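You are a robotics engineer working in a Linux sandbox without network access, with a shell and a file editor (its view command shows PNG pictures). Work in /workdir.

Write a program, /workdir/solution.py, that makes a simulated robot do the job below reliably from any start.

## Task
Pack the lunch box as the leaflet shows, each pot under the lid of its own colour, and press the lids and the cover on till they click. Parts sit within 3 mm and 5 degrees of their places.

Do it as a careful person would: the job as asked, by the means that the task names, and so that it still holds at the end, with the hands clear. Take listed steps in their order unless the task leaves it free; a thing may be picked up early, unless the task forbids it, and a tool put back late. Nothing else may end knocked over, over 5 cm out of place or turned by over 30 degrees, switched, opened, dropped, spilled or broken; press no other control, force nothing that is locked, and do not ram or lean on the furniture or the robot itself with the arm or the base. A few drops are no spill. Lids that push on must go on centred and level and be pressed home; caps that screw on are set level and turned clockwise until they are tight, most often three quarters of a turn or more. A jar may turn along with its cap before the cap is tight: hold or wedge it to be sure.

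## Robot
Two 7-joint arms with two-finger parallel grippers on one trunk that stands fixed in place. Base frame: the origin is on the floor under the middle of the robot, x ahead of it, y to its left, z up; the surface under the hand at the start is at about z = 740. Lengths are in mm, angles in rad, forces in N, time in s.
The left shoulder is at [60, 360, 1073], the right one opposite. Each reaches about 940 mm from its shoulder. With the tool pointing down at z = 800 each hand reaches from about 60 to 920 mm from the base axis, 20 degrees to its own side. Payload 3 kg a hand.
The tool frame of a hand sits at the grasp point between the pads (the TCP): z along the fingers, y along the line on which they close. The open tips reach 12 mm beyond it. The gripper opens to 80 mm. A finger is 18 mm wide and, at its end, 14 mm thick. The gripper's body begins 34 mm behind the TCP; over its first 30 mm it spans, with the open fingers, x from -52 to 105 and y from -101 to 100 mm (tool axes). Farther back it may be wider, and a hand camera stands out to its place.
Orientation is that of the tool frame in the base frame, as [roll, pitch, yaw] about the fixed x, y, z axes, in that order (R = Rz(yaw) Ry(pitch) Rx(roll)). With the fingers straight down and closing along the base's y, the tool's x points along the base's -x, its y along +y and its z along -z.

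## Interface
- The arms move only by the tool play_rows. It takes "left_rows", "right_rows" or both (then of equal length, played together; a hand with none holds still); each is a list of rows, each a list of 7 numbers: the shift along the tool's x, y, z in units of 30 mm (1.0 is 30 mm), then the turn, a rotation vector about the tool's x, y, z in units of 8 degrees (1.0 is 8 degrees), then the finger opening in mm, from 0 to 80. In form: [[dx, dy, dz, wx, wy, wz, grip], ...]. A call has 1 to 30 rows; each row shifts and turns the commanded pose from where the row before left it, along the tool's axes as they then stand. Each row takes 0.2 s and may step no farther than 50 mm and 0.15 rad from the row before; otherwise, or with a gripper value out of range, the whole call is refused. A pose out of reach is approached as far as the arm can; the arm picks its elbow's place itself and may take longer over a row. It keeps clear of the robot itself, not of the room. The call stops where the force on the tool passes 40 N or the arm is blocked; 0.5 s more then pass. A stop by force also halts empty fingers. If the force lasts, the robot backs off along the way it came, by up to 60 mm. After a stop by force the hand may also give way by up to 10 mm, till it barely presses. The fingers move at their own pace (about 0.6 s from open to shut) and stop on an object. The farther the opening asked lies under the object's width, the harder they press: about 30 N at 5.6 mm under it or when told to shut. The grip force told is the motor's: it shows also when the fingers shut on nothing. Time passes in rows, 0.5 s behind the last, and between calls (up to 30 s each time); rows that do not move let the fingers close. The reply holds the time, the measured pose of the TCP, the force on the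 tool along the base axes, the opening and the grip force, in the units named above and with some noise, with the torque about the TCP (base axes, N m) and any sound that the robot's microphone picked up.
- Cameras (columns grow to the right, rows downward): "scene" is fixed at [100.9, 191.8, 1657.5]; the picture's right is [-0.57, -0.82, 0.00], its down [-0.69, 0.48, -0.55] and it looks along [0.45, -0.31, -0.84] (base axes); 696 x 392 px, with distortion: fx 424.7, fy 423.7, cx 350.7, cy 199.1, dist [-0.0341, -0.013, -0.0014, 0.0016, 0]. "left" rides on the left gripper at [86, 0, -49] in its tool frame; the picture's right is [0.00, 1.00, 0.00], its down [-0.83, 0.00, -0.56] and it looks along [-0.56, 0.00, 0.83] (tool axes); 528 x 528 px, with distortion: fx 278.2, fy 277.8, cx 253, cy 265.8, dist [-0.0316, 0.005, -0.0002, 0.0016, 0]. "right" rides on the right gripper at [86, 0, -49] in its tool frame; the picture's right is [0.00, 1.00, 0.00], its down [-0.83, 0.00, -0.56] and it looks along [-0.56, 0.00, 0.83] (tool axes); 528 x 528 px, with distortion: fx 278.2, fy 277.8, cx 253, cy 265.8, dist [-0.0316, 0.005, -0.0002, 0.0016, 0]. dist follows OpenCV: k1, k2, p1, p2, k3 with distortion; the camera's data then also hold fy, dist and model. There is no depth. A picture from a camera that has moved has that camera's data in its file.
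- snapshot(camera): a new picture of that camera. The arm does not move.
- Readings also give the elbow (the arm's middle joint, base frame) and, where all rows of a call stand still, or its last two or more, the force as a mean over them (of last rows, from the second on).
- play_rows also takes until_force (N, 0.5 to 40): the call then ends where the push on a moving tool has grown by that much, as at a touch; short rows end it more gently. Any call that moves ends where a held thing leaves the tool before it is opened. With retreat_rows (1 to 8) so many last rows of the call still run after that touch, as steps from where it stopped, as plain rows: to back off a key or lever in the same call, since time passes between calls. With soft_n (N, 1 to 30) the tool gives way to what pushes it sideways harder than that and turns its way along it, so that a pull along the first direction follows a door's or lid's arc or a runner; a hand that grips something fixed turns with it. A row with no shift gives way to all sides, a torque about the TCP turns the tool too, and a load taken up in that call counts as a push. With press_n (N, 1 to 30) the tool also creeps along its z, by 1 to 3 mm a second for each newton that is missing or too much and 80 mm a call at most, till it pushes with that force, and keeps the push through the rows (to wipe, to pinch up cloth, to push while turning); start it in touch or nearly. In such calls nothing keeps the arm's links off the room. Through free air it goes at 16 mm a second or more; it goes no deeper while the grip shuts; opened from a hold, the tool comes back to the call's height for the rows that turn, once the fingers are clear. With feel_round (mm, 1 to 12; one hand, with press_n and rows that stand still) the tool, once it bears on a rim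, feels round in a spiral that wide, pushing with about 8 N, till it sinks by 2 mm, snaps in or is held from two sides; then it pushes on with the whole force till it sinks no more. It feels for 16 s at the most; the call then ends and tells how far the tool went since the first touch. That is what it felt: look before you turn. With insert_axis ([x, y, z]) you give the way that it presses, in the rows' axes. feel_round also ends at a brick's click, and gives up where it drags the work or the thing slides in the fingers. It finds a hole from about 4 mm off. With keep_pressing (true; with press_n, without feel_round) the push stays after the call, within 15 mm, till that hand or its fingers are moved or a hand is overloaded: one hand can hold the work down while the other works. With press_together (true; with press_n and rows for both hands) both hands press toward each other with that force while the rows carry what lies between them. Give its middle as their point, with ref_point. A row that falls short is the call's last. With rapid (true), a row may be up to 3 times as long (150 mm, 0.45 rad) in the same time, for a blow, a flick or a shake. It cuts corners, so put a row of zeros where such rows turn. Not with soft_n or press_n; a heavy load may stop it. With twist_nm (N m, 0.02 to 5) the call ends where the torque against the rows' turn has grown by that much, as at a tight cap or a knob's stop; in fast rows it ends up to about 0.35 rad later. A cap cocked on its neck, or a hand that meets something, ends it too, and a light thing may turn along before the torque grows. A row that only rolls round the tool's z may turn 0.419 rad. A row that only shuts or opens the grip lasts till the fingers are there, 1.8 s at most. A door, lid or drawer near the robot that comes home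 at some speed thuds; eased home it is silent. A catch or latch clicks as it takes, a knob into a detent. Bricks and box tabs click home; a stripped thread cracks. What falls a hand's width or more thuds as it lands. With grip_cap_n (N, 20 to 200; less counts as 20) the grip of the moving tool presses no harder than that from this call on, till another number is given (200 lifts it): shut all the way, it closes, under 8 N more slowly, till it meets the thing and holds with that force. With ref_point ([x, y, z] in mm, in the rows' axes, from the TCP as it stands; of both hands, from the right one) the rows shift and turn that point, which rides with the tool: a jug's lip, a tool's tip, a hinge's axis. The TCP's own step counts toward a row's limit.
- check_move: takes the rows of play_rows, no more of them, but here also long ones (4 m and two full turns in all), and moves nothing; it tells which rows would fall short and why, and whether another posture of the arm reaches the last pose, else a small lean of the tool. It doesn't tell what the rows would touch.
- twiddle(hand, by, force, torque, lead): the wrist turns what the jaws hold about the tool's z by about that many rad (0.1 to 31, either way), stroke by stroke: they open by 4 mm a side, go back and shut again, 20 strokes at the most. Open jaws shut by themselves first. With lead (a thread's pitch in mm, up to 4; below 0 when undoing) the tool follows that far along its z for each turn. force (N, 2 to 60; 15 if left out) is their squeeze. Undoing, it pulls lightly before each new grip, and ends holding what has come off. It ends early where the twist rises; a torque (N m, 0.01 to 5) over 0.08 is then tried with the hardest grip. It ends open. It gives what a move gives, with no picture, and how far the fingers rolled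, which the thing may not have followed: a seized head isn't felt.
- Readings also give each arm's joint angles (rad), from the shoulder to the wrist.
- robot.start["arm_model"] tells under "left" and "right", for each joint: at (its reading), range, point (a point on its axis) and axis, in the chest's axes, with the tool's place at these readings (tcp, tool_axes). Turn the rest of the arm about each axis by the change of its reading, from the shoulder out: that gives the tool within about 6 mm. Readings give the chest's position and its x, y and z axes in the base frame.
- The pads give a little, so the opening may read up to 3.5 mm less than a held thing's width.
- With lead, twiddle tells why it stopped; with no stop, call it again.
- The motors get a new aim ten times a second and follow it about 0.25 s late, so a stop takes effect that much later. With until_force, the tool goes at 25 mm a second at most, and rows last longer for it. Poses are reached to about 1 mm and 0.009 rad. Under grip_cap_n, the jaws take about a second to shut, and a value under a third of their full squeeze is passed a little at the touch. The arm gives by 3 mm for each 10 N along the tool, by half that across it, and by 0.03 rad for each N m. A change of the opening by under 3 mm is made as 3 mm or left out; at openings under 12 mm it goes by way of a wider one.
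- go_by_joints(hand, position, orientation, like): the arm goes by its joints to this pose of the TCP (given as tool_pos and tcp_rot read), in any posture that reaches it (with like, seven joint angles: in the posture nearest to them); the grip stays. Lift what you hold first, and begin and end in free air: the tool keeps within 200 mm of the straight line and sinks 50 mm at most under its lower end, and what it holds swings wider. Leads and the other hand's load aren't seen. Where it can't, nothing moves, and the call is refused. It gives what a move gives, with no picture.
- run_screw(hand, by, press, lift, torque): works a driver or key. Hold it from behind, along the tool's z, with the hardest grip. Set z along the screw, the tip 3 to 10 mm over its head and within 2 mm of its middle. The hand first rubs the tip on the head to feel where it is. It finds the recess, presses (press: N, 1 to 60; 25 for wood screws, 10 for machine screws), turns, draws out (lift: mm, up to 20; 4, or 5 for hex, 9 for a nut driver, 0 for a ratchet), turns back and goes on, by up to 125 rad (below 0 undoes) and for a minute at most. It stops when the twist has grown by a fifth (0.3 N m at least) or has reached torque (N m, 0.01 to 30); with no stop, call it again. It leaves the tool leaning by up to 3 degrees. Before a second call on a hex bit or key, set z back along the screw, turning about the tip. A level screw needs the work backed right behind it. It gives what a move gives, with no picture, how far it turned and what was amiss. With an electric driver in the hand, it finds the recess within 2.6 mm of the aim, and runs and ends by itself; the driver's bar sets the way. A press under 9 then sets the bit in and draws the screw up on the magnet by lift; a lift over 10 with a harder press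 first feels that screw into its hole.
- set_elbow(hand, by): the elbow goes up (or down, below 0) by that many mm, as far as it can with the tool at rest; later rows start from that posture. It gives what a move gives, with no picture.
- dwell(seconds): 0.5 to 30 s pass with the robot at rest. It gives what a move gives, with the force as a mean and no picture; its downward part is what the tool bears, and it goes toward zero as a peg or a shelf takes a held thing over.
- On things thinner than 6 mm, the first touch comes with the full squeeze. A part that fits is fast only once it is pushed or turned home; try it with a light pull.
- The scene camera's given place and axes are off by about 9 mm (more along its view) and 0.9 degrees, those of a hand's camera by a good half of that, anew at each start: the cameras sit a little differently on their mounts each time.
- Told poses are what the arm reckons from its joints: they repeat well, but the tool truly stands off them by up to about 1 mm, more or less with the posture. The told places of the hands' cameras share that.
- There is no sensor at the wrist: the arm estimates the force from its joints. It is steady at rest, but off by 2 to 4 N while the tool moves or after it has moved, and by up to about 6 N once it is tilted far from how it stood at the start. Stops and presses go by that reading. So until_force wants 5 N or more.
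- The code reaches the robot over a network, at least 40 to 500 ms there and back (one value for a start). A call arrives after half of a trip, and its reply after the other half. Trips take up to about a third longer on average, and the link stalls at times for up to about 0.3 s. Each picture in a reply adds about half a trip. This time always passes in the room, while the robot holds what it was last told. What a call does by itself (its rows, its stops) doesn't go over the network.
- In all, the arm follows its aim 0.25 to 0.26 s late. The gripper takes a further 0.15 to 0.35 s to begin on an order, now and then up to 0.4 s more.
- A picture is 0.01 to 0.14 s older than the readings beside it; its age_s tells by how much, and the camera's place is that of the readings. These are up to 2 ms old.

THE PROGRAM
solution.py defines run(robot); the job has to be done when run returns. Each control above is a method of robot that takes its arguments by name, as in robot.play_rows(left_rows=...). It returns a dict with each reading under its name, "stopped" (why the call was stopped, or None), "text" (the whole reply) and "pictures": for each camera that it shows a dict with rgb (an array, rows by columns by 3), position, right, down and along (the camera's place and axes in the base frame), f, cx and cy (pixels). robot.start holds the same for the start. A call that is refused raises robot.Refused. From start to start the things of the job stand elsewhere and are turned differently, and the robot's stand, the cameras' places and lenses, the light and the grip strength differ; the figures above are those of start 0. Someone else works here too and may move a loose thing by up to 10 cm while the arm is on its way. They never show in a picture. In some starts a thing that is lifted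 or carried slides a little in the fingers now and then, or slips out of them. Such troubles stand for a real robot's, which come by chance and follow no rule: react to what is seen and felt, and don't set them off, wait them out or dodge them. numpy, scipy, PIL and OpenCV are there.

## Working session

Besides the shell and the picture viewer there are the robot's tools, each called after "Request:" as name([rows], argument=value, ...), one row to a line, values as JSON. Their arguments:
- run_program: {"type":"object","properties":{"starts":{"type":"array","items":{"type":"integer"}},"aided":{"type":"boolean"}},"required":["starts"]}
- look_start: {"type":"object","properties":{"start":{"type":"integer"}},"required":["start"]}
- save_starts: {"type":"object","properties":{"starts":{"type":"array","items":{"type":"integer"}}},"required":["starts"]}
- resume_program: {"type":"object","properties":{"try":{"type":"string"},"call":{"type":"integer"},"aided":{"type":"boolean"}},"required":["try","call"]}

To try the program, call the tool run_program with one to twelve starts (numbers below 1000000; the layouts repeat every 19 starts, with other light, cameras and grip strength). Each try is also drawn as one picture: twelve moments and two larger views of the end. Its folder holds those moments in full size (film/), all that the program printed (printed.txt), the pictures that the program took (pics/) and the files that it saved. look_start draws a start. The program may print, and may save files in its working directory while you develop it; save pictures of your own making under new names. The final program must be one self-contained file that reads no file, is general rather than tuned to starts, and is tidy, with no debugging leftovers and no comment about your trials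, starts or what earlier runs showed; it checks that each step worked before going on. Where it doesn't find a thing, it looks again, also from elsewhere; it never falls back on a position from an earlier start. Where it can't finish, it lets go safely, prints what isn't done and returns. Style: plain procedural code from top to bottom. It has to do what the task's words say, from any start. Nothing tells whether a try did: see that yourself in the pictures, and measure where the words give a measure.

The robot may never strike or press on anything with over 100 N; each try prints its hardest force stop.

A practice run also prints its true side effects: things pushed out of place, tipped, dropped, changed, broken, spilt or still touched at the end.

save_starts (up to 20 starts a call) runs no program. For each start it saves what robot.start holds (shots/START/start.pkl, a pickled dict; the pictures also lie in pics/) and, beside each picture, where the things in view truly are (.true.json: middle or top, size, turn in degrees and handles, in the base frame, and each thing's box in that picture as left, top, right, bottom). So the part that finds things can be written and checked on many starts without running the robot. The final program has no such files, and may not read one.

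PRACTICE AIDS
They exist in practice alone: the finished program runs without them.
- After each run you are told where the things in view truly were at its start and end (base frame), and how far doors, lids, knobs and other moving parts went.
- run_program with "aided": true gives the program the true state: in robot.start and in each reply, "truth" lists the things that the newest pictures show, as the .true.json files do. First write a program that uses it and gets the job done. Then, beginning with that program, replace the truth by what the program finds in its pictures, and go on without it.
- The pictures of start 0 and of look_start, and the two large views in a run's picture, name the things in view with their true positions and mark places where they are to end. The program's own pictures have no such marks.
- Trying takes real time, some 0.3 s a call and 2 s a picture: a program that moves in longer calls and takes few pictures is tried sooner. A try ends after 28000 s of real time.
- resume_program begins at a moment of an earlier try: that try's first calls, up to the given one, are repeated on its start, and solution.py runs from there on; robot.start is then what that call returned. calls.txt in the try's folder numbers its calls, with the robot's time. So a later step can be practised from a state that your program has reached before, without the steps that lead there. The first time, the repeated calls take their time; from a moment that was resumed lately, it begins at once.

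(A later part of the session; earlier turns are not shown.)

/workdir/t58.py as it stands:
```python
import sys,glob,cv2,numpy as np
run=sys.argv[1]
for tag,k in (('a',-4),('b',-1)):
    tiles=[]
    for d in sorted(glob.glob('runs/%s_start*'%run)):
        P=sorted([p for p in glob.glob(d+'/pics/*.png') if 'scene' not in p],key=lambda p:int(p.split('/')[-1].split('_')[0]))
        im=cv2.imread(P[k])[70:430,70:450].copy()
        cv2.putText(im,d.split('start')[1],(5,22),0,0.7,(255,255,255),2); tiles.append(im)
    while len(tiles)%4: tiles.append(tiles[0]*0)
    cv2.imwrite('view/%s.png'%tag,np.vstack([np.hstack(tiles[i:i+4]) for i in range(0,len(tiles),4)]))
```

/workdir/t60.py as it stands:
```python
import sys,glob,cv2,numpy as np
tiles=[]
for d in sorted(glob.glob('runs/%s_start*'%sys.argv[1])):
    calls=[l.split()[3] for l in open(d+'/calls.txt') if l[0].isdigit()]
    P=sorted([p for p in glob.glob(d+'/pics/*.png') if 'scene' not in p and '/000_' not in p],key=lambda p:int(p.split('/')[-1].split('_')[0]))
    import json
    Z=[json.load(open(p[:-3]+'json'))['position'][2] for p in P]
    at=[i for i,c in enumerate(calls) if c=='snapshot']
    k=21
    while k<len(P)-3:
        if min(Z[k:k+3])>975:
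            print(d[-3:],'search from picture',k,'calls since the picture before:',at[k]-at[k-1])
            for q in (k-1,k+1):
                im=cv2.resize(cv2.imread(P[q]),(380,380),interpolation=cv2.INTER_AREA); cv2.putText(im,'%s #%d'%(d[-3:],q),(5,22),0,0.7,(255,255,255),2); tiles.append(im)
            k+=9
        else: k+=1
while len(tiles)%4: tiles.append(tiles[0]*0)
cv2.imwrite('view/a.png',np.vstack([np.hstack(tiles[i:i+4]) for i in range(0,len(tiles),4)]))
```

Request:
run_program(starts=[240,241,242,243,244,245,246,247,248,249,250,251])

```text
start 240: the program ran to its end; ended at 836 s after 446 calls; force stops 0; side effects: none; picture: runs/050_start240/film.png
truly, at the start (base frame, mm): lunch box middle [614.0, -50.0, 753.0], turned -83.0 degrees; white divider middle [505.0, -277.0, 760.0], turned -90.0 degrees; orange divider middle [547.0, -277.0, 760.0], turned -90.0 degrees; red pot middle [446.0, 9.0, 761.0], turned -24.0 degrees; yellow pot middle [394.0, 94.0, 761.0], turned 56.0 degrees; green pot middle [453.0, -144.0, 761.0], turned -7.0 degrees; blue pot middle [555.0, 147.0, 761.0], turned 97.0 degrees; ice pack middle [623.0, -302.0, 757.0], turned -1.0 degrees; picnic spoon middle [589.0, -435.0, 746.0], turned 18.0 degrees; red lid middle [894.0, 192.0, 746.0], turned 5.0 degrees; yellow lid middle [756.0, -3.0, 746.0], turned 135.0 degrees; green lid middle [679.0, 135.0, 746.0], turned 6.0 degrees; blue lid middle [765.0, 121.0, 746.0], turned 100.0 degrees; lunch box cover middle [734.0, -304.0, 768.0], turned -90.0 degrees; pillar middle [659.0, 450.0, 781.0], turned -90.0 degrees; dome nut middle [592.0, 335.0, 751.0], turned -90.0 degrees
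truly, at the end (base frame, mm): lunch box middle [615.0, -50.0, 753.0], turned -83.0 degrees; white divider middle [612.0, -24.0, 760.0], turned -83.0 degrees; orange divider middle [613.0, -24.0, 760.0], turned -173.0 degrees; yellow pot middle [646.0, -53.0, 765.0], turned 6.0 degrees; green pot middle [576.0, 5.0, 765.0], turned -22.0 degrees; blue pot middle [585.0, -59.0, 765.0], turned 60.0 degrees; ice pack middle [623.0, -115.0, 761.0], turned -83.0 degrees; picnic spoon middle [623.0, -115.0, 779.0], turned -83.0 degrees; red lid middle [639.0, 12.0, 783.0], turned 13.0 degrees; yellow lid middle [646.0, -53.0, 783.0], turned 162.0 degrees; green lid middle [576.0, 5.0, 783.0], turned -49.0 degrees; blue lid middle [585.0, -59.0, 783.0], turned 34.0 degrees; lunch box cover middle [615.0, -50.0, 787.0], turned -83.0 degrees; napkin middle [423.0, -599.0, 759.0], its own corners [[512.0, -559.0, 741.0], [508.0, -657.0, 744.0], [405.0, -692.0, 741.0], [366.0, -488.0, 743.0]], 25% lying open; thumb nut middle [530.0, 460.0, 746.0], turned -90.0 degrees; thumb nut middle [530.0, 402.0, 746.0], turned -90.0 degrees

start 241: the program ran to its end; ended at 1015 s after 586 calls; force stops 0; side effects: none; picture: runs/050_start241/film.png
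truly, at the start (base frame, mm): lunch box middle [684.0, -193.0, 753.0], turned 5.0 degrees; white divider middle [544.0, -405.0, 760.0], turned -75.0 degrees; orange divider middle [584.0, -395.0, 760.0], turned -75.0 degrees; red pot middle [817.0, 55.0, 761.0], turned -71.0 degrees; yellow pot middle [435.0, -16.0, 761.0], turned 95.0 degrees; green pot middle [474.0, -219.0, 761.0], turned 112.0 degrees; blue pot middle [482.0, -119.0, 761.0], turned 121.0 degrees; ice pack middle [388.0, -221.0, 757.0], turned 167.0 degrees; picnic spoon middle [556.0, -525.0, 746.0], turned -74.0 degrees; red lid middle [692.0, 110.0, 746.0], turned -66.0 degrees; yellow lid middle [800.0, -58.0, 746.0], turned 1.0 degrees; green lid middle [501.0, 128.0, 746.0], turned -27.0 degrees; blue lid middle [600.0, 4.0, 746.0], turned 166.0 degrees; lunch box cover middle [757.0, -391.0, 768.0], turned -94.0 degrees; grinding cone middle [580.0, 235.0, 753.0], turned -90.0 degrees; dome nut middle [642.0, 235.0, 751.0], turned -90.0 degrees
truly, at the end (base frame, mm): lunch box middle [685.0, -193.0, 753.0], turned 5.0 degrees; white divider middle [659.0, -196.0, 760.0], turned -175.0 degrees; orange divider middle [659.0, -195.0, 760.0], turned -85.0 degrees; red pot middle [623.0, -167.0, 765.0], turned -148.0 degrees; yellow pot middle [689.0, -162.0, 765.0], turned 60.0 degrees; green pot middle [628.0, -229.0, 765.0], turned 150.0 degrees; blue pot middle [694.0, -224.0, 765.0], turned 106.0 degrees; ice pack middle [751.0, -189.0, 761.0], turned -175.0 degrees; picnic spoon middle [750.0, -188.0, 779.0], turned 5.0 degrees; red lid middle [623.0, -167.0, 783.0], turned -135.0 degrees; yellow lid middle [689.0, -162.0, 783.0], turned 42.0 degrees; green lid middle [628.0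, -229.0, 783.0], turned -75.0 degrees; blue lid middle [694.0, -224.0, 783.0], turned 145.0 degrees; lunch box cover middle [685.0, -193.0, 787.0], turned -175.0 degrees; napkin middle [473.0, -699.0, 759.0], its own corners [[562.0, -659.0, 741.0], [558.0, -757.0, 744.0], [455.0, -792.0, 741.0], [416.0, -588.0, 743.0]], 25% lying open; slotted block middle [564.0, -400.0, 746.0], turned -75.0 degrees

start 242: the program ran to its end; ended at 863 s after 478 calls; force stops 0; side effects: none; picture: runs/050_start242/film.png
truly, at the start (base frame, mm): lunch box middle [612.0, -124.0, 753.0], turned 18.0 degrees; white divider middle [560.0, -357.0, 760.0], turned -80.0 degrees; orange divider middle [601.0, -349.0, 760.0], turned -80.0 degrees; red pot middle [719.0, 69.0, 761.0], turned -94.0 degrees; yellow pot middle [634.0, 115.0, 761.0], turned -41.0 degrees; green pot middle [522.0, 16.0, 761.0], turned -169.0 degrees; blue pot middle [640.0, 203.0, 761.0], turned -52.0 degrees; ice pack middle [723.0, -303.0, 757.0], turned -1.0 degrees; picnic spoon middle [691.0, -429.0, 746.0], turned -12.0 degrees; red lid middle [803.0, 125.0, 746.0], turned 176.0 degrees; yellow lid middle [844.0, -56.0, 746.0], turned -123.0 degrees; green lid middle [839.0, 28.0, 746.0], turned 179.0 degrees; blue lid middle [794.0, -155.0, 746.0], turned -36.0 degrees; lunch box cover middle [832.0, -358.0, 768.0], turned -90.0 degrees; grinding cone middle [630.0, 285.0, 753.0], turned -90.0 degrees; crank grip middle [750.0, 233.0, 758.0], turned -90.0 degrees
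truly, at the end (base frame, mm): lunch box middle [613.0, -124.0, 753.0], turned 18.0 degrees; white divider middle [588.0, -132.0, 760.0], turned -162.0 degrees; orange divider middle [588.0, -133.0, 760.0], turned -72.0 degrees; green pot middle [565.0, -171.0, 765.0], turned 165.0 degrees; blue pot middle [628.0, -151.0, 765.0], turned -101.0 degrees; ice pack middle [675.0, -105.0, 761.0], turned 18.0 degrees; picnic spoon middle [675.0, -105.0, 779.0], turned 18.0 degrees; red lid middle [547.0, -112.0, 783.0], turned 148.0 degrees; yellow lid middle [609.0, -94.0, 783.0], turned 177.0 degrees; green lid middle [565.0, -171.0, 783.0], turned 98.0 degrees; blue lid middle [628.0, -151.0, 783.0], turned -32.0 degrees; lunch box cover middle [613.0, -124.0, 787.0], turned -162.0 degrees; napkin middle [523.0, -649.0, 759.0], its own corners [[612.0, -609.0, 741.0], [608.0, -707.0, 744.0], [505.0, -742.0, 741.0], [466.0, -538.0, 743.0]], 25% lying open; thumb nut middle [630.0, 410.0, 746.0], turned -90.0 degrees; slotted block middle [580.0, -353.0, 746.0], turned -80.0 degrees; thumb nut middle [630.0, 352.0, 746.0], turned -90.0 degrees

start 243: the program ran to its end; ended at 855 s after 435 calls; force stops 1, the hardest at 40 N; side effects: none; picture: runs/050_start243/film.png
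truly, at the start (base frame, mm): lunch box middle [630.0, -230.0, 753.0], turned -90.0 degrees; white divider middle [462.0, -412.0, 760.0], turned -112.0 degrees; orange divider middle [501.0, -428.0, 760.0], turned -112.0 degrees; red pot middle [661.0, 21.0, 761.0], turned 78.0 degrees; yellow pot middle [330.0, -68.0, 761.0], turned -107.0 degrees; green pot middle [761.0, 34.0, 761.0], turned -53.0 degrees; blue pot middle [492.0, -242.0, 761.0], turned -165.0 degrees; ice pack middle [622.0, -466.0, 757.0], turned -2.0 degrees; picnic spoon middle [535.0, -593.0, 746.0], turned -178.0 degrees; red lid middle [465.0, 52.0, 746.0], turned -49.0 degrees; yellow lid middle [749.0, -291.0, 746.0], turned -72.0 degrees; green lid middle [772.0, -187.0, 746.0], turned 61.0 degrees; blue lid middle [572.0, 53.0, 746.0], turned -55.0 degrees; lunch box cover middle [736.0, -451.0, 768.0], turned -86.0 degrees; grinding cone middle [530.0, 185.0, 753.0], turned -90.0 degrees; dome nut middle [592.0, 185.0, 751.0], turned -90.0 degrees
truly, at the end (base frame, mm): lunch box middle [631.0, -230.0, 753.0], turned -90.0 degrees; white divider middle [631.0, -203.0, 760.0], turned -90.0 degrees; orange divider middle [631.0, -203.0, 760.0], turned 180.0 degrees; red pot middle [661.0, -171.0, 765.0], turned 46.0 degrees; yellow pot middle [662.0, -236.0, 765.0], turned -154.0 degrees; green pot middle [600.0, -170.0, 765.0], turned -122.0 degrees; blue pot middle [600.0, -236.0, 765.0], turned -175.0 degrees; ice pack middle [631.0, -295.0, 761.0], turned -90.0 degrees; picnic spoon middle [630.0, -295.0, 779.0], turned -90.0 degrees; red lid middle [661.0, -171.0, 783.0], turned -95.0 degrees; yellow lid middle [662.0, -236.0, 783.0], turned 12.0 degrees; green lid middle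 [600.0, -170.0, 783.0], turned 91.0 degrees; blue lid middle [600.0, -236.0, 783.0], turned -100.0 degrees; lunch box cover middle [631.0, -230.0, 787.0], turned -90.0 degrees; napkin middle [423.0, -749.0, 759.0], its own corners [[512.0, -709.0, 741.0], [508.0, -807.0, 744.0], [405.0, -842.0, 741.0], [366.0, -638.0, 743.0]], 25% lying open; slotted block middle [481.0, -420.0, 746.0], turned -112.0 degrees

start 244: the program ran to its end; ended at 838 s after 498 calls; force stops 0; side effects: none; picture: runs/050_start244/film.png
truly, at the start (base frame, mm): lunch box middle [630.0, -230.0, 753.0], turned -90.0 degrees; white divider middle [487.0, -438.0, 760.0], turned -86.0 degrees; orange divider middle [529.0, -435.0, 760.0], turned -86.0 degrees; red pot middle [372.0, -148.0, 761.0], turned 153.0 degrees; yellow pot middle [640.0, -47.0, 761.0], turned 26.0 degrees; green pot middle [465.0, -277.0, 761.0], turned -11.0 degrees; blue pot middle [480.0, -167.0, 761.0], turned 46.0 degrees; ice pack middle [612.0, -454.0, 757.0], turned 7.0 degrees; picnic spoon middle [395.0, -576.0, 746.0], turned -70.0 degrees; red lid middle [699.0, 60.0, 746.0], turned -33.0 degrees; yellow lid middle [750.0, -267.0, 746.0], turned -163.0 degrees; green lid middle [533.0, 9.0, 746.0], turned -167.0 degrees; blue lid middle [812.0, 46.0, 746.0], turned -57.0 degrees; lunch box cover middle [732.0, -458.0, 768.0], turned -90.0 degrees; slotted block middle [508.0, -437.0, 746.0], turned -86.0 degrees; crank grip middle [650.0, 133.0, 758.0], turned -90.0 degrees
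truly, at the end (base frame, mm): lunch box middle [631.0, -230.0, 753.0], turned -90.0 degrees; white divider middle [632.0, -203.0, 760.0], turned -90.0 degrees; orange divider middle [632.0, -203.0, 760.0], turned 180.0 degrees; red pot middle [663.0, -170.0, 765.0], turned 123.0 degrees; yellow pot middle [662.0, -236.0, 765.0], turned -5.0 degrees; green pot middle [600.0, -170.0, 765.0], turned -32.0 degrees; blue pot middle [600.0, -236.0, 765.0], turned 28.0 degrees; ice pack middle [631.0, -295.0, 761.0], turned -90.0 degrees; picnic spoon middle [631.0, -295.0, 779.0], turned -90.0 degrees; red lid middle [663.0, -170.0, 783.0], turned -64.0 degrees; yellow lid middle [662.0, -236.0, 783.0], turned -123.0 degrees; green lid middle [600.0, -170.0, 783.0], turned 148.0 degrees; blue lid middle [600.0, -236.0, 783.0], turned -146.0 degrees; lunch box cover middle [631.0, -230.0, 787.0], turned -90.0 degrees; napkin middle [423.0, -749.0, 759.0], its own corners [[512.0, -709.0, 741.0], [508.0, -807.0, 744.0], [405.0, -842.0, 741.0], [366.0, -638.0, 743.0]], 25% lying open; slotted block middle [508.0, -437.0, 746.0], turned -86.0 degrees

start 245: the program ran to its end; ended at 924 s after 454 calls; force stops 0; side effects: none; picture: runs/050_start245/film.png
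truly, at the start (base frame, mm): lunch box middle [686.0, -180.0, 753.0], turned -76.0 degrees; white divider middle [477.0, -362.0, 760.0], turned -87.0 degrees; orange divider middle [519.0, -359.0, 760.0], turned -87.0 degrees; red pot middle [428.0, -117.0, 761.0], turned -77.0 degrees; yellow pot middle [517.0, -123.0, 761.0], turned 179.0 degrees; green pot middle [532.0, 94.0, 761.0], turned -95.0 degrees; blue pot middle [459.0, 10.0, 761.0], turned 124.0 degrees; ice pack middle [604.0, -375.0, 757.0], turned -2.0 degrees; picnic spoon middle [495.0, -490.0, 746.0], turned 79.0 degrees; red lid middle [573.0, 2.0, 746.0], turned 13.0 degrees; yellow lid middle [733.0, -12.0, 746.0], turned -81.0 degrees; green lid middle [489.0, -230.0, 746.0], turned -139.0 degrees; blue lid middle [656.0, 94.0, 746.0], turned 62.0 degrees; lunch box cover middle [737.0, -409.0, 768.0], turned -84.0 degrees; slotted block middle [498.0, -360.0, 746.0], turned -87.0 degrees; crank grip middle [650.0, 183.0, 758.0], turned -90.0 degrees
truly, at the end (base frame, mm): lunch box middle [689.0, -179.0, 753.0], turned -76.0 degrees; white divider middle [682.0, -153.0, 760.0], turned -76.0 degrees; orange divider middle [683.0, -153.0, 760.0], turned -166.0 degrees; red pot middle [704.0, -114.0, 765.0], turned -62.0 degrees; yellow pot middle [720.0, -178.0, 765.0], turned 171.0 degrees; green pot middle [643.0, -129.0, 765.0], turned -123.0 degrees; blue pot middle [660.0, -194.0, 765.0], turned 100.0 degrees; ice pack middle [705.0, -242.0, 761.0], turned -76.0 degrees; picnic spoon middle [705.0, -242.0, 779.0], turned -76.0 degrees; red lid middle [704.0, -114.0, 783.0], turned -17.0 degrees; yellow lid middle [720.0, -178.0, 783.0], turned -88.0 degrees; green lid middle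 [643.0, -129.0, 783.0], turned -138.0 degrees; blue lid middle [660.0, -194.0, 783.0], turned 34.0 degrees; lunch box cover middle [689.0, -179.0, 787.0], turned -76.0 degrees; napkin middle [423.0, -699.0, 759.0], its own corners [[512.0, -659.0, 741.0], [508.0, -757.0, 744.0], [405.0, -792.0, 741.0], [366.0, -588.0, 743.0]], 25% lying open; thumb nut middle [530.0, 360.0, 746.0], turned -90.0 degrees

start 246: the program ran to its end; ended at 795 s after 452 calls; force stops 0; side effects: none; picture: runs/050_start246/film.png
truly, at the start (base frame, mm): lunch box middle [661.0, -173.0, 753.0], turned -84.0 degrees; white divider middle [552.0, -366.0, 760.0], turned -96.0 degrees; orange divider middle [594.0, -371.0, 760.0], turned -96.0 degrees; red pot middle [615.0, -21.0, 761.0], turned 148.0 degrees; yellow pot middle [450.0, 48.0, 761.0], turned 17.0 degrees; green pot middle [798.0, 91.0, 761.0], turned 173.0 degrees; blue pot middle [465.0, -73.0, 761.0], turned 38.0 degrees; ice pack middle [480.0, -206.0, 757.0], turned 14.0 degrees; picnic spoon middle [446.0, -446.0, 746.0], turned 82.0 degrees; red lid middle [719.0, 5.0, 746.0], turned 12.0 degrees; yellow lid middle [790.0, -230.0, 746.0], turned -69.0 degrees; green lid middle [899.0, 140.0, 746.0], turned 58.0 degrees; blue lid middle [544.0, 160.0, 746.0], turned -47.0 degrees; lunch box cover middle [740.0, -409.0, 768.0], turned -104.0 degrees; slotted block middle [573.0, -369.0, 746.0], turned -96.0 degrees; grinding cone middle [580.0, 235.0, 753.0], turned -90.0 degrees
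truly, at the end (base frame, mm): lunch box middle [662.0, -173.0, 753.0], turned -85.0 degrees; white divider middle [660.0, -146.0, 760.0], turned -84.0 degrees; orange divider middle [660.0, -146.0, 760.0], turned -175.0 degrees; yellow pot middle [693.0, -177.0, 765.0], turned -22.0 degrees; green pot middle [625.0, -117.0, 765.0], turned 107.0 degrees; blue pot middle [631.0, -182.0, 765.0], turned 14.0 degrees; ice pack middle [668.0, -237.0, 761.0], turned -85.0 degrees; picnic spoon middle [669.0, -237.0, 779.0], turned -85.0 degrees; red lid middle [687.0, -111.0, 783.0], turned -7.0 degrees; yellow lid middle [693.0, -177.0, 783.0], turned -57.0 degrees; green lid middle [625.0, -117.0, 783.0], turned 124.0 degrees; blue lid middle [631.0, -182.0, 783.0], turned -86.0 degrees; lunch box cover middle [662.0, -173.0, 787.0], turned -85.0 degrees; napkin middle [473.0, -699.0, 759.0], its own corners [[562.0, -659.0, 741.0], [558.0, -757.0, 744.0], [455.0, -792.0, 741.0], [416.0, -588.0, 743.0]], 25% lying open; thumb nut middle [580.0, 360.0, 746.0], turned -90.0 degrees; slotted block middle [573.0, -369.0, 746.0], turned -96.0 degrees

start 247: the program ran to its end; ended at 936 s after 514 calls; force stops 0; side effects: none; picture: runs/050_start247/film.png
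truly, at the start (base frame, mm): lunch box middle [697.0, -232.0, 753.0], turned 141.0 degrees; white divider middle [535.0, -443.0, 760.0], turned -88.0 degrees; orange divider middle [577.0, -441.0, 760.0], turned -88.0 degrees; red pot middle [384.0, -26.0, 761.0], turned 131.0 degrees; yellow pot middle [732.0, 50.0, 761.0], turned -23.0 degrees; green pot middle [359.0, -182.0, 761.0], turned 39.0 degrees; blue pot middle [525.0, -192.0, 761.0], turned 1.0 degrees; ice pack middle [426.0, -282.0, 757.0], turned 63.0 degrees; picnic spoon middle [589.0, -551.0, 746.0], turned -93.0 degrees; red lid middle [553.0, 69.0, 746.0], turned -36.0 degrees; yellow lid middle [526.0, -83.0, 746.0], turned -23.0 degrees; green lid middle [672.0, -72.0, 746.0], turned -96.0 degrees; blue lid middle [818.0, 42.0, 746.0], turned -61.0 degrees; lunch box cover middle [730.0, -470.0, 768.0], turned -89.0 degrees; grinding cone middle [530.0, 185.0, 753.0], turned -90.0 degrees; dome nut middle [592.0, 185.0, 751.0], turned -90.0 degrees
truly, at the end (base frame, mm): lunch box middle [698.0, -232.0, 753.0], turned 141.0 degrees; white divider middle [718.0, -249.0, 760.0], turned -39.0 degrees; orange divider middle [718.0, -249.0, 760.0], turned -129.0 degrees; red pot middle [723.0, -294.0, 765.0], turned 132.0 degrees; yellow pot middle [673.0, -253.0, 765.0], turned -6.0 degrees; ice pack middle [647.0, -192.0, 761.0], turned 141.0 degrees; picnic spoon middle [648.0, -190.0, 779.0], turned 141.0 degrees; red lid middle [723.0, -294.0, 783.0], turned -116.0 degrees; yellow lid middle [673.0, -253.0, 783.0], turned -4.0 degrees; green lid middle [763.0, -246.0, 783.0], turned -161.0 degrees; blue lid middle [712.0, -204.0, 783.0], turned -98.0 degrees; lunch box cover middle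 [698.0, -232.0, 787.0], turned -39.0 degrees; napkin middle [423.0, -749.0, 759.0], its own corners [[512.0, -709.0, 741.0], [508.0, -807.0, 744.0], [405.0, -842.0, 741.0], [366.0, -638.0, 743.0]], 25% lying open; slotted block middle [556.0, -442.0, 746.0], turned -88.0 degrees; thumb nut middle [530.0, 310.0, 746.0], turned -90.0 degrees; mill case middle [690.0, 435.0, 825.0], turned -90.0 degrees

start 248: the program ran to its end; ended at 1060 s after 564 calls; force stops 0; side effects: none; picture: runs/050_start248/film.png
truly, at the start (base frame, mm): lunch box middle [691.0, -109.0, 753.0], turned 164.0 degrees; white divider middle [477.0, -349.0, 760.0], turned -101.0 degrees; orange divider middle [518.0, -357.0, 760.0], turned -101.0 degrees; red pot middle [391.0, -181.0, 761.0], turned 17.0 degrees; yellow pot middle [693.0, 48.0, 761.0], turned 165.0 degrees; green pot middle [494.0, -135.0, 761.0], turned -71.0 degrees; blue pot middle [581.0, 192.0, 761.0], turned -176.0 degrees; ice pack middle [623.0, -339.0, 757.0], turned -3.0 degrees; picnic spoon middle [579.0, -492.0, 746.0], turned -1.0 degrees; red lid middle [351.0, 174.0, 746.0], turned -11.0 degrees; yellow lid middle [735.0, 160.0, 746.0], turned -123.0 degrees; green lid middle [364.0, -96.0, 746.0], turned -96.0 degrees; blue lid middle [895.0, 144.0, 746.0], turned 101.0 degrees; lunch box cover middle [746.0, -317.0, 768.0], turned -93.0 degrees; slotted block middle [497.0, -353.0, 746.0], turned -101.0 degrees; crank grip middle [650.0, 233.0, 758.0], turned -90.0 degrees
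truly, at the end (base frame, mm): lunch box middle [693.0, -109.0, 753.0], turned 165.0 degrees; white divider middle [719.0, -116.0, 760.0], turned 165.0 degrees; orange divider middle [718.0, -116.0, 760.0], turned -105.0 degrees; red pot middle [742.0, -155.0, 765.0], turned -29.0 degrees; yellow pot middle [678.0, -137.0, 765.0], turned 124.0 degrees; ice pack middle [630.0, -91.0, 761.0], turned -15.0 degrees; picnic spoon middle [629.0, -91.0, 779.0], turned 165.0 degrees; red lid middle [742.0, -155.0, 783.0], turned -88.0 degrees; yellow lid middle [678.0, -137.0, 783.0], turned 175.0 degrees; green lid middle [758.0, -95.0, 783.0], turned -159.0 degrees; blue lid middle [694.0, -78.0, 783.0], turned -3.0 degrees; lunch box cover middle [693.0, -109.0, 787.0], turned 165.0 degrees; napkin middle [423.0, -649.0, 759.0], its own corners [[512.0, -609.0, 741.0], [508.0, -707.0, 744.0], [405.0, -742.0, 741.0], [366.0, -538.0, 743.0]], 25% lying open; thumb nut middle [530.0, 410.0, 746.0], turned -90.0 degrees; bearing bush middle [587.0, 410.0, 749.0], turned -90.0 degrees; thumb nut middle [530.0, 352.0, 746.0], turned -90.0 degrees

start 249: the program ran to its end; ended at 960 s after 567 calls; force stops 0; side effects: none; picture: runs/050_start249/film.png
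truly, at the start (base frame, mm): lunch box middle [680.0, -80.0, 753.0], turned -90.0 degrees; white divider middle [556.0, -273.0, 760.0], turned -89.0 degrees; orange divider middle [598.0, -273.0, 760.0], turned -89.0 degrees; red pot middle [452.0, 95.0, 761.0], turned -22.0 degrees; yellow pot middle [568.0, -5.0, 761.0], turned -11.0 degrees; green pot middle [552.0, 89.0, 761.0], turned -124.0 degrees; blue pot middle [554.0, 179.0, 761.0], turned -62.0 degrees; ice pack middle [457.0, -171.0, 757.0], turned 121.0 degrees; picnic spoon middle [445.0, -341.0, 746.0], turned 174.0 degrees; red lid middle [803.0, 47.0, 746.0], turned 130.0 degrees; yellow lid middle [805.0, 210.0, 746.0], turned -119.0 degrees; green lid middle [710.0, 133.0, 746.0], turned -37.0 degrees; blue lid middle [808.0, -131.0, 746.0], turned -113.0 degrees; lunch box cover middle [741.0, -359.0, 768.0], turned -63.0 degrees; slotted block middle [577.0, -273.0, 746.0], turned -89.0 degrees; grinding cone middle [580.0, 335.0, 753.0], turned -90.0 degrees
truly, at the end (base frame, mm): lunch box middle [681.0, -80.0, 753.0], turned -90.0 degrees; white divider middle [682.0, -53.0, 760.0], turned -90.0 degrees; orange divider middle [682.0, -54.0, 760.0], turned -180.0 degrees; red pot middle [712.0, -22.0, 765.0], turned -70.0 degrees; yellow pot middle [712.0, -87.0, 765.0], turned -37.0 degrees; blue pot middle [650.0, -87.0, 765.0], turned -107.0 degrees; ice pack middle [682.0, -146.0, 761.0], turned 90.0 degrees; picnic spoon middle [681.0, -145.0, 779.0], turned -90.0 degrees; red lid middle [712.0, -22.0, 783.0], turned 12.0 degrees; yellow lid middle [712.0, -87.0, 783.0], turned -104.0 degrees; green lid middle [650.0, -20.0, 783.0], turned -24.0 degrees; blue lid middle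 [650.0, -87.0, 783.0], turned -80.0 degrees; lunch box cover middle [681.0, -80.0, 787.0], turned -90.0 degrees; napkin middle [473.0, -599.0, 759.0], its own corners [[562.0, -559.0, 741.0], [558.0, -657.0, 744.0], [455.0, -692.0, 741.0], [416.0, -488.0, 743.0]], 25% lying open; thumb nut middle [580.0, 460.0, 746.0], turned -90.0 degrees; thumb nut middle [580.0, 402.0, 746.0], turned -90.0 degrees

start 250: the program ran to its end; ended at 1237 s after 604 calls; force stops 0; side effects: none; picture: runs/050_start250/film.png
truly, at the start (base frame, mm): lunch box middle [557.0, -141.0, 753.0], turned 164.0 degrees; white divider middle [460.0, -342.0, 760.0], turned -89.0 degrees; orange divider middle [502.0, -341.0, 760.0], turned -89.0 degrees; red pot middle [370.0, -95.0, 761.0], turned 22.0 degrees; yellow pot middle [470.0, 190.0, 761.0], turned 7.0 degrees; green pot middle [599.0, 32.0, 761.0], turned 62.0 degrees; blue pot middle [584.0, 190.0, 761.0], turned -27.0 degrees; ice pack middle [732.0, -133.0, 757.0], turned 177.0 degrees; picnic spoon middle [519.0, -474.0, 746.0], turned -115.0 degrees; red lid middle [754.0, 166.0, 746.0], turned -45.0 degrees; yellow lid middle [731.0, 72.0, 746.0], turned -167.0 degrees; green lid middle [449.0, 41.0, 746.0], turned -56.0 degrees; blue lid middle [899.0, 179.0, 746.0], turned 154.0 degrees; lunch box cover middle [741.0, -357.0, 768.0], turned -91.0 degrees; grinding cone middle [530.0, 285.0, 753.0], turned -90.0 degrees; crank grip middle [650.0, 233.0, 758.0], turned -90.0 degrees
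truly, at the end (base frame, mm): lunch box middle [558.0, -141.0, 753.0], turned 164.0 degrees; orange divider middle [583.0, -148.0, 760.0], turned -106.0 degrees; red pot middle [606.0, -187.0, 765.0], turned -40.0 degrees; ice pack middle [495.0, -123.0, 761.0], turned 164.0 degrees; picnic spoon middle [495.0, -122.0, 779.0], turned 165.0 degrees; red lid middle [606.0, -187.0, 783.0], turned -49.0 degrees; blue lid middle [559.0, -109.0, 783.0], turned 40.0 degrees; lunch box cover middle [558.0, -141.0, 787.0], turned 164.0 degrees; napkin middle [423.0, -649.0, 759.0], its own corners [[512.0, -609.0, 741.0], [508.0, -707.0, 744.0], [405.0, -742.0, 741.0], [366.0, -538.0, 743.0]], 25% lying open; slotted block middle [481.0, -342.0, 746.0], turned -89.0 degrees

start 251: the program ran to its end; ended at 975 s after 533 calls; force stops 0; side effects: none; picture: runs/050_start251/film.png
truly, at the start (base frame, mm): lunch box middle [435.0, -89.0, 753.0], turned 14.0 degrees; white divider middle [474.0, -298.0, 760.0], turned -91.0 degrees; orange divider middle [516.0, -299.0, 760.0], turned -91.0 degrees; red pot middle [524.0, 180.0, 761.0], turned 84.0 degrees; yellow pot middle [758.0, 37.0, 761.0], turned 7.0 degrees; green pot middle [659.0, -7.0, 761.0], turned -21.0 degrees; blue pot middle [487.0, 68.0, 761.0], turned 103.0 degrees; ice pack middle [602.0, -314.0, 757.0], turned -4.0 degrees; picnic spoon middle [591.0, -113.0, 746.0], turned -174.0 degrees; red lid middle [614.0, 191.0, 746.0], turned 34.0 degrees; yellow lid middle [777.0, 251.0, 746.0], turned 91.0 degrees; green lid middle [652.0, 94.0, 746.0], turned 36.0 degrees; blue lid middle [729.0, -134.0, 746.0], turned -106.0 degrees; lunch box cover middle [718.0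, -321.0, 768.0], turned -89.0 degrees; crank grip middle [650.0, 283.0, 758.0], turned -90.0 degrees; dome nut middle [592.0, 335.0, 751.0], turned -90.0 degrees
truly, at the end (base frame, mm): lunch box middle [436.0, -89.0, 753.0], turned 14.0 degrees; white divider middle [410.0, -95.0, 760.0], turned -166.0 degrees; orange divider middle [410.0, -95.0, 760.0], turned -76.0 degrees; red pot middle [371.0, -72.0, 765.0], turned 52.0 degrees; yellow pot middle [436.0, -57.0, 765.0], turned -95.0 degrees; green pot middle [385.0, -134.0, 765.0], turned -37.0 degrees; blue pot middle [450.0, -118.0, 765.0], turned 71.0 degrees; ice pack middle [499.0, -73.0, 761.0], turned 14.0 degrees; picnic spoon middle [500.0, -73.0, 779.0], turned 14.0 degrees; red lid middle [371.0, -72.0, 783.0], turned -28.0 degrees; yellow lid middle [436.0, -57.0, 783.0], turned -110.0 degrees; green lid middle [385.0, -134.0, 783.0], turned -28.0 degrees; lunch box cover middle [436.0, -89.0, 787.0], turned -166.0 degrees; napkin middle [423.0, -599.0, 759.0], its own corners [[512.0, -559.0, 741.0], [508.0, -657.0, 744.0], [405.0, -692.0, 741.0], [366.0, -488.0, 743.0]], 25% lying open; thumb nut middle [530.0, 460.0, 746.0], turned -90.0 degrees; thumb nut middle [530.0, 402.0, 746.0], turned -90.0 degrees
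```

```bash
cd /workdir && cmp solution.py solution_final_v4.py && python3 t59.py 050 2>&1 | tail -40; python3 t60.py 050 2>&1 | tail -40; cp view/a.png view/searches050.png; python3 t58.py 050 2>&1 | tail; for s in 240 241 242 243 244 245 246 247 248 249 250 251; do echo "== $s"; cat runs/050_start$s/printed.txt | head -20; done
```

```text
240 True red 0.4 (0.87) yellow 0.8 (0.95) green 1.0 (0.94) blue 0.8 (0.98) ice 0.8/-0.4° (1.00) spoon 0.3/0.2° (0.98)
241 True red 1.2 (0.93) yellow 0.4 (0.99) green 1.1 (0.90) blue 0.7 (0.98) ice 0.8/-0.2° (1.00) spoon 0.3/-0.2° (0.99)
242 True red 0.7 (0.92) yellow 1.0 (1.00) green 1.0 (0.92) blue 0.9 (0.97) ice 0.7/-0.1° (1.00) spoon 0.2/-0.1° (1.00)
243 True red 0.5 (0.84) yellow 0.3 (0.97) green 0.7 (0.89) blue 0.2 (0.98) ice 0.6/-0.4° (0.97) spoon 0.9/-0.3° (0.99)
244 True red 0.0 (0.97) yellow 0.4 (1.00) green 0.6 (0.84) blue 0.1 (0.98) ice 0.6/-0.0° (0.95) spoon 0.6/-0.0° (0.99)
245 True red 0.8 (0.97) yellow 0.3 (0.94) green 1.5 (0.88) blue 0.9 (0.93) ice 0.4/-0.2° (0.97) spoon 0.1/-0.5° (0.99)
246 True red 0.8 (0.97) yellow 0.6 (0.98) green 1.0 (0.90) blue 1.1 (0.91) ice 2.2/-0.1° (0.90) spoon 0.4/-0.0° (1.00)
247 True red 1.1 (0.97) yellow 0.7 (0.92) green 1.1 (0.85) blue 0.5 (1.00) ice 0.9/0.2° (0.94) spoon 0.9/0.2° (0.98)
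248 True red 0.3 (0.92) yellow 0.4 (0.97) green 0.6 (0.86) blue 0.6 (0.93) ice 1.1/0.4° (0.94) spoon 0.1/0.6° (0.99)
249 True red 0.4 (0.99) yellow 0.2 (0.94) green 1.1 (0.90) blue 0.1 (0.94) ice 0.4/0.1° (1.00) spoon 0.4/-0.1° (0.98)
250 True red 0.9 (0.89) yellow 1.1 (0.96) green 0.7 (0.87) blue 1.2 (0.97) ice 0.1/-0.1° (0.97) spoon 0.7/0.5° (0.99)
251 True red 0.9 (0.96) yellow 0.9 (0.94) green 0.4 (0.93) blue 0.3 (0.94) ice 1.1/-0.3° (0.86) spoon 0.7/0.2° (0.98)
241 search from picture 23 calls since the picture before: 17
241 search from picture 49 calls since the picture before: 9
247 search from picture 37 calls since the picture before: 12
248 search from picture 45 calls since the picture before: 12
250 search from picture 28 calls since the picture before: 11
250 search from picture 47 calls since the picture before: 3
250 search from picture 57 calls since the picture before: 10
251 search from picture 51 calls since the picture before: 3
== 240
== 241
== 242
== 243
== 244
== 245
== 246
== 247
== 248
== 249
== 250
== 251
```

View /workdir/view/searches050.png

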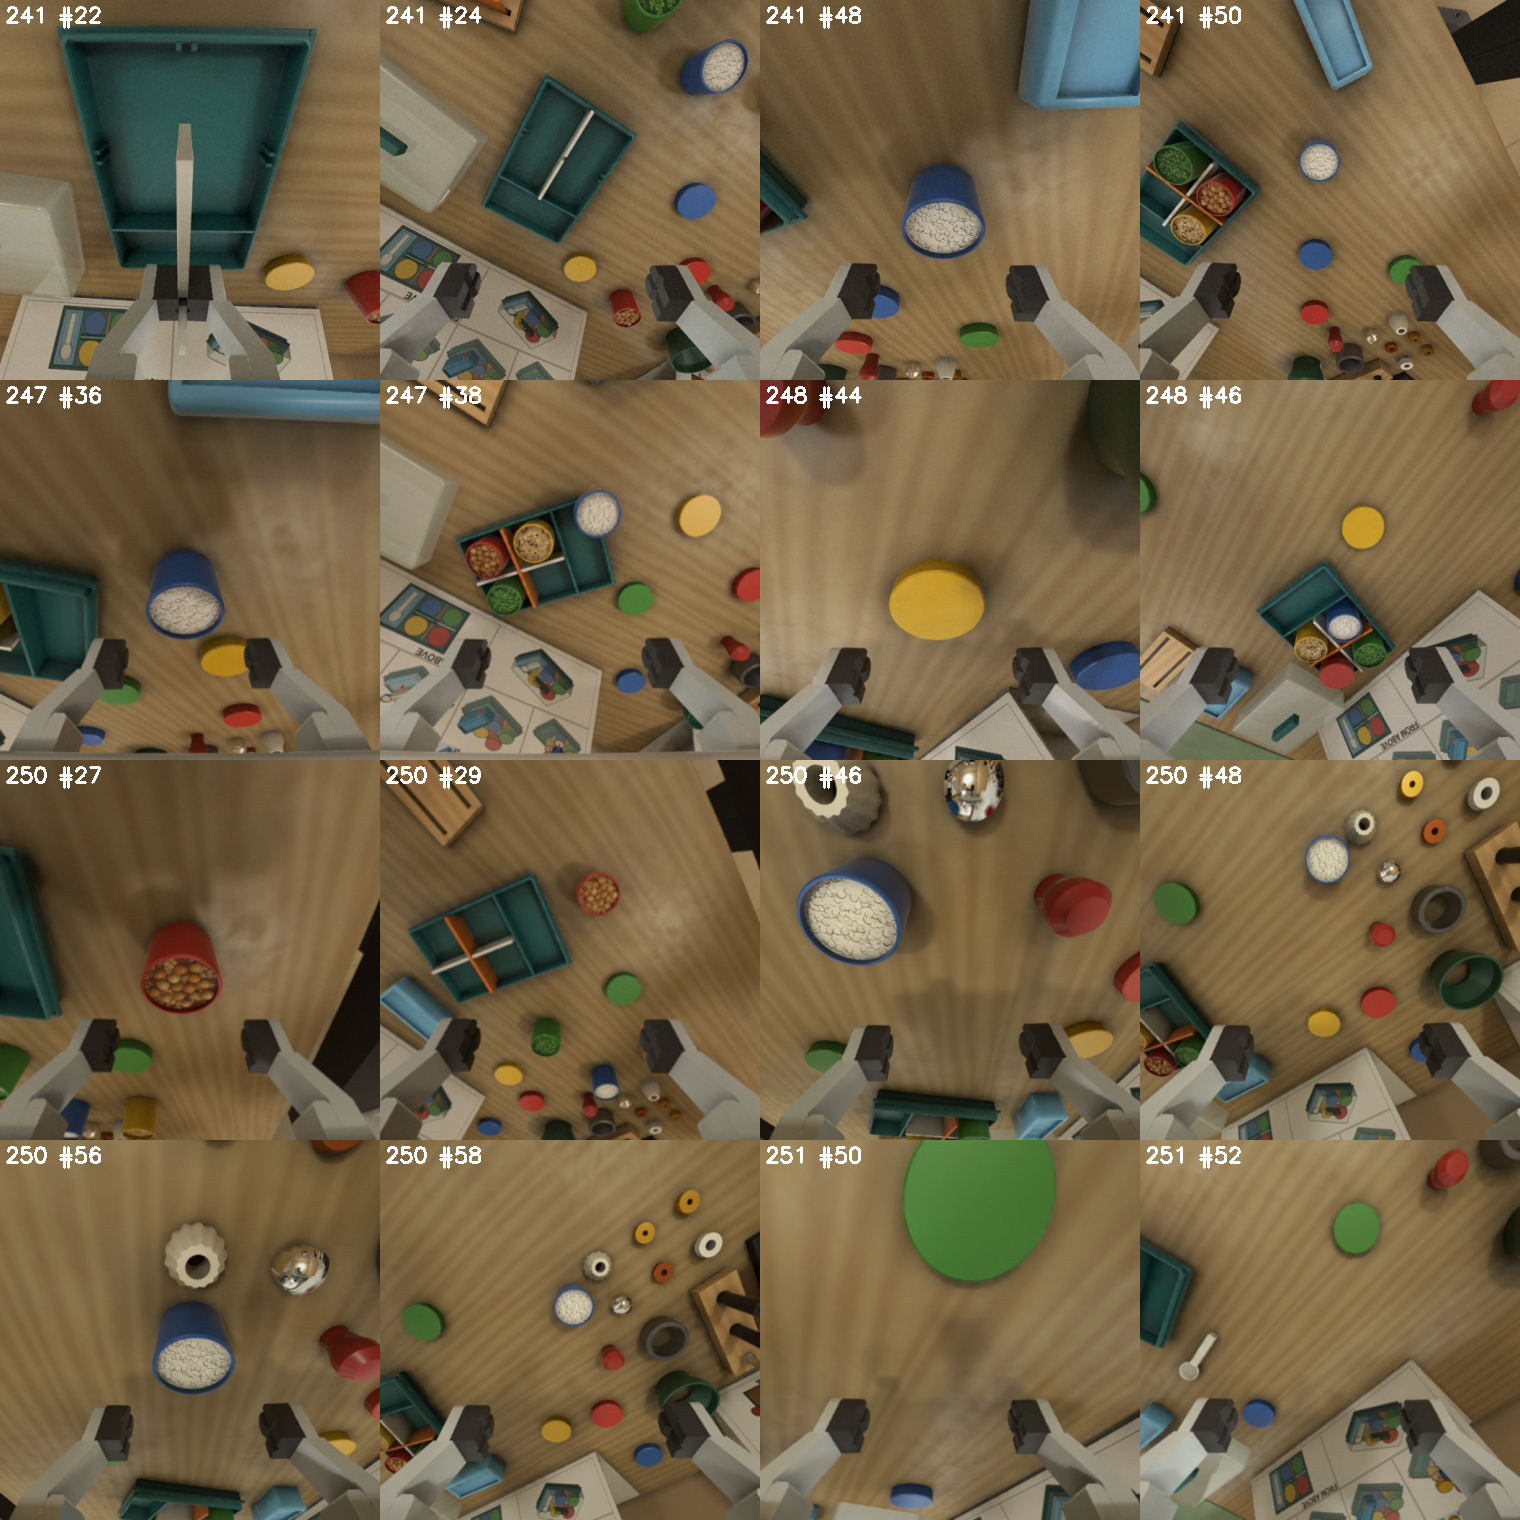

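View /workdir/view/a.png

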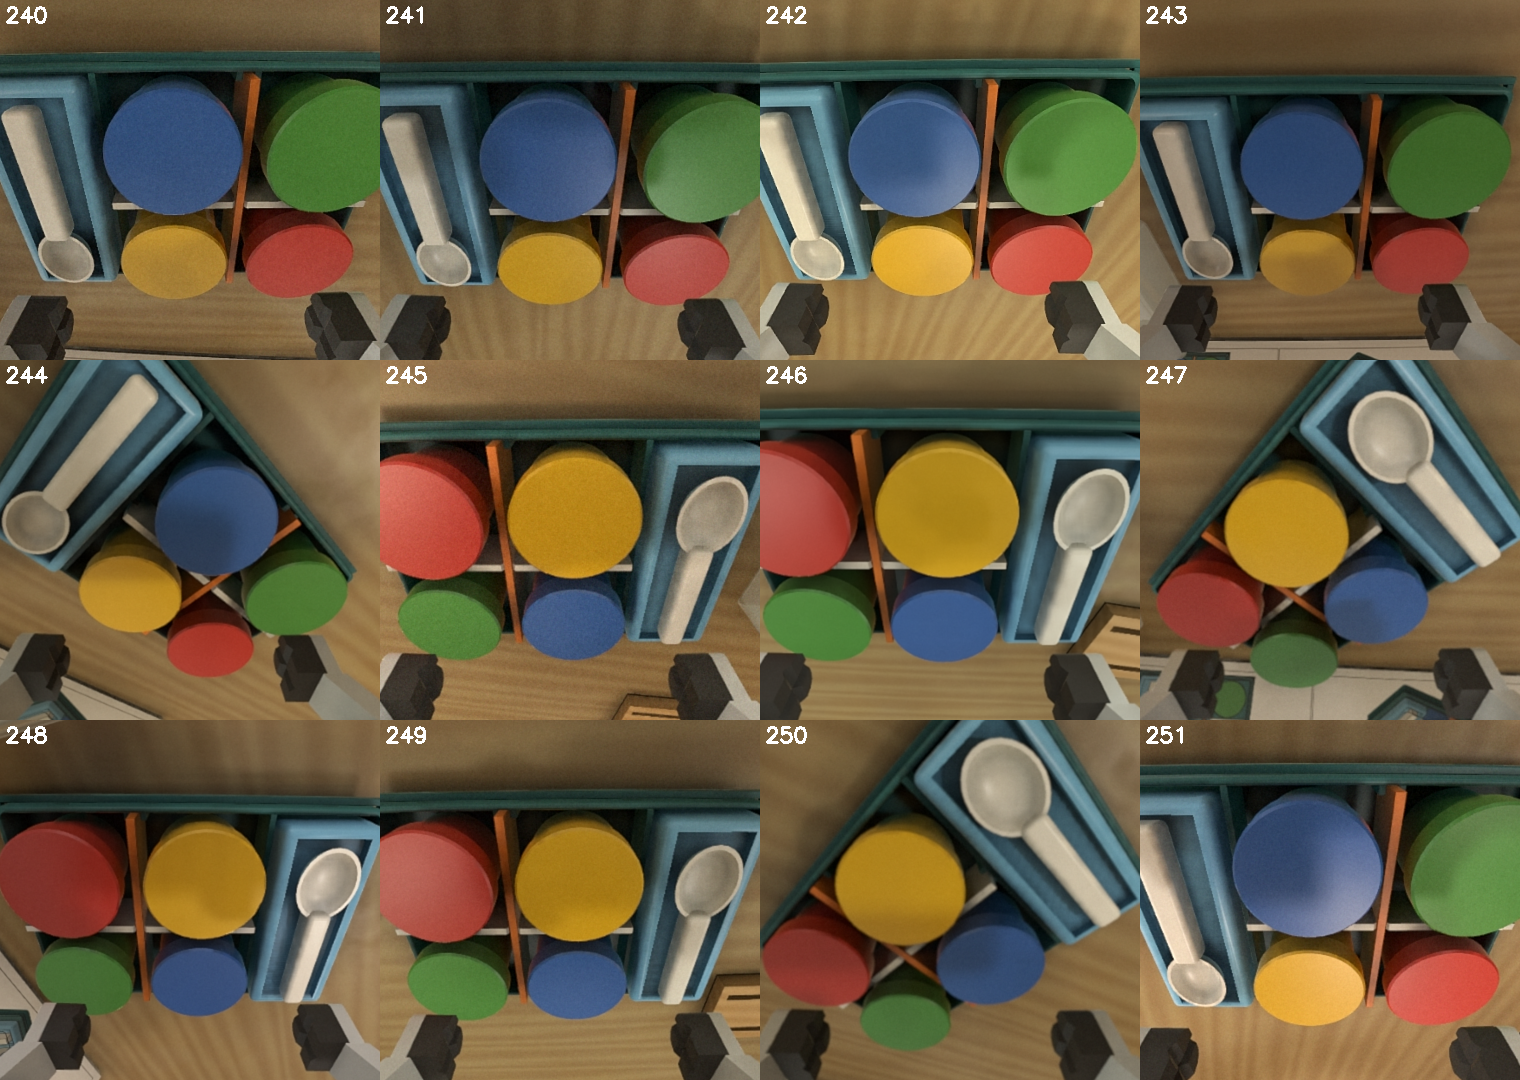

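View /workdir/view/b.png

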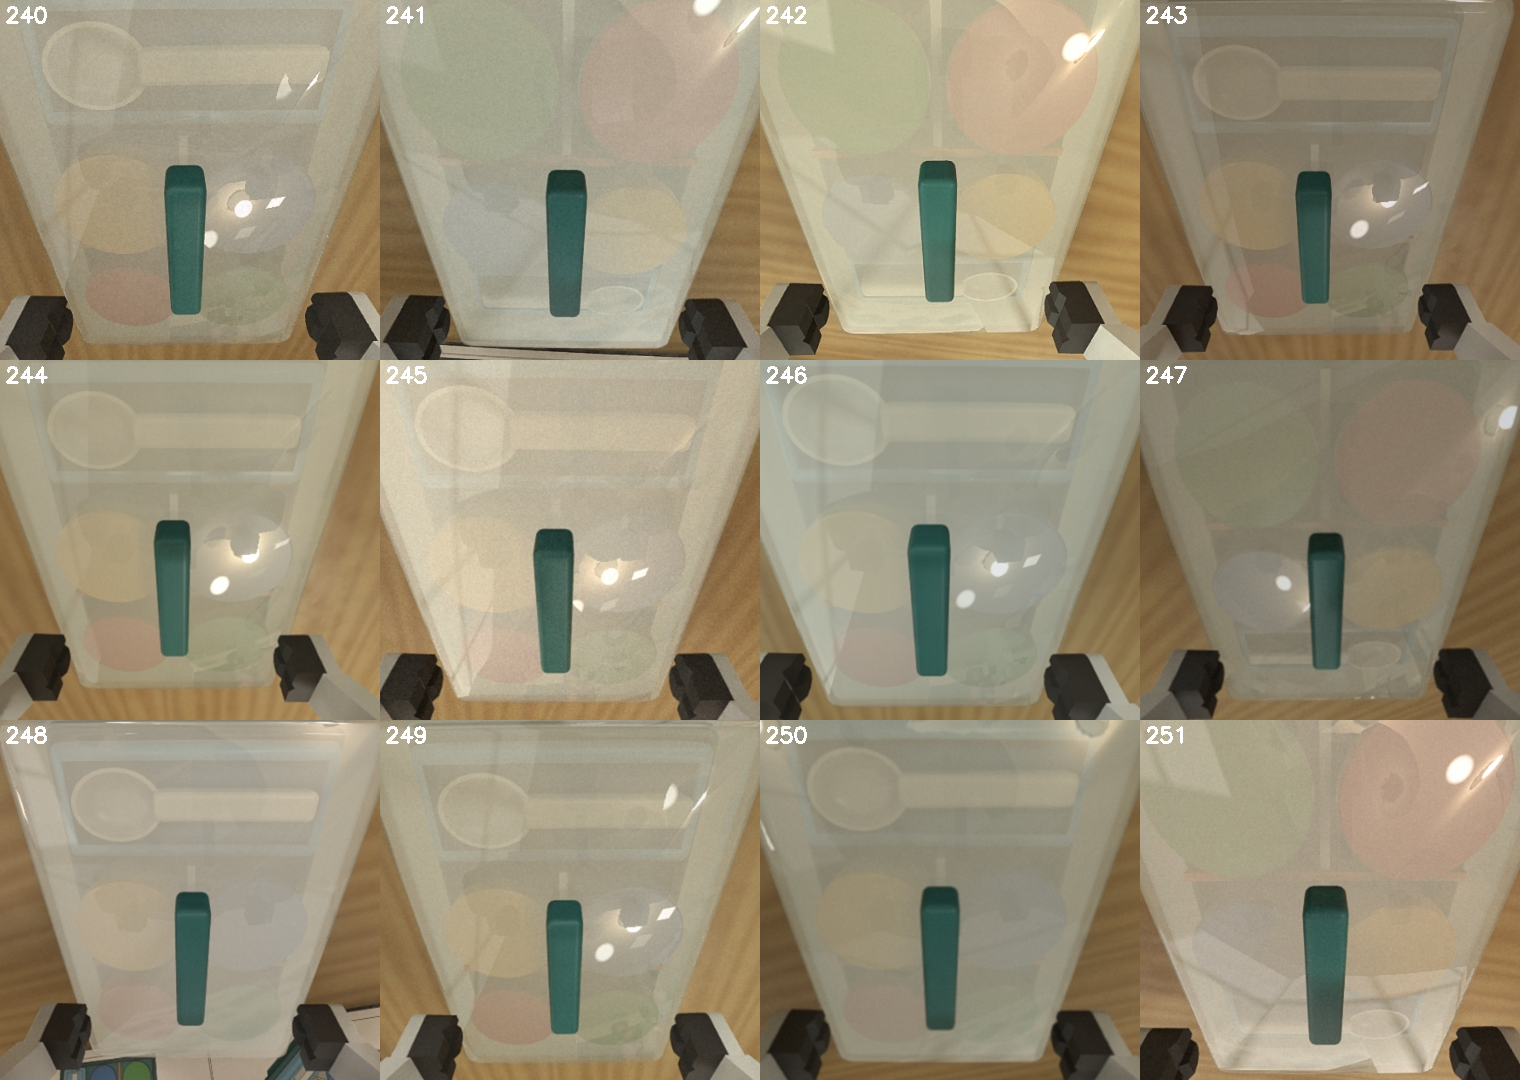

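```bash
cd /workdir && head -5 runs/050_start243/calls.txt | cut -c1-300; grep -n -i -E "stop|force" runs/050_start243/calls.txt | cut -c1-260 | head -40; ls runs/050_start243
```

```text
1 3.3 s play_rows
2 4.5 s go_by_joints
3 5.7 s play_rows
4 7.6 s play_rows
5 7.9 s snapshot
calls.txt
film
film.png
pics
printed.txt
solution.py
```

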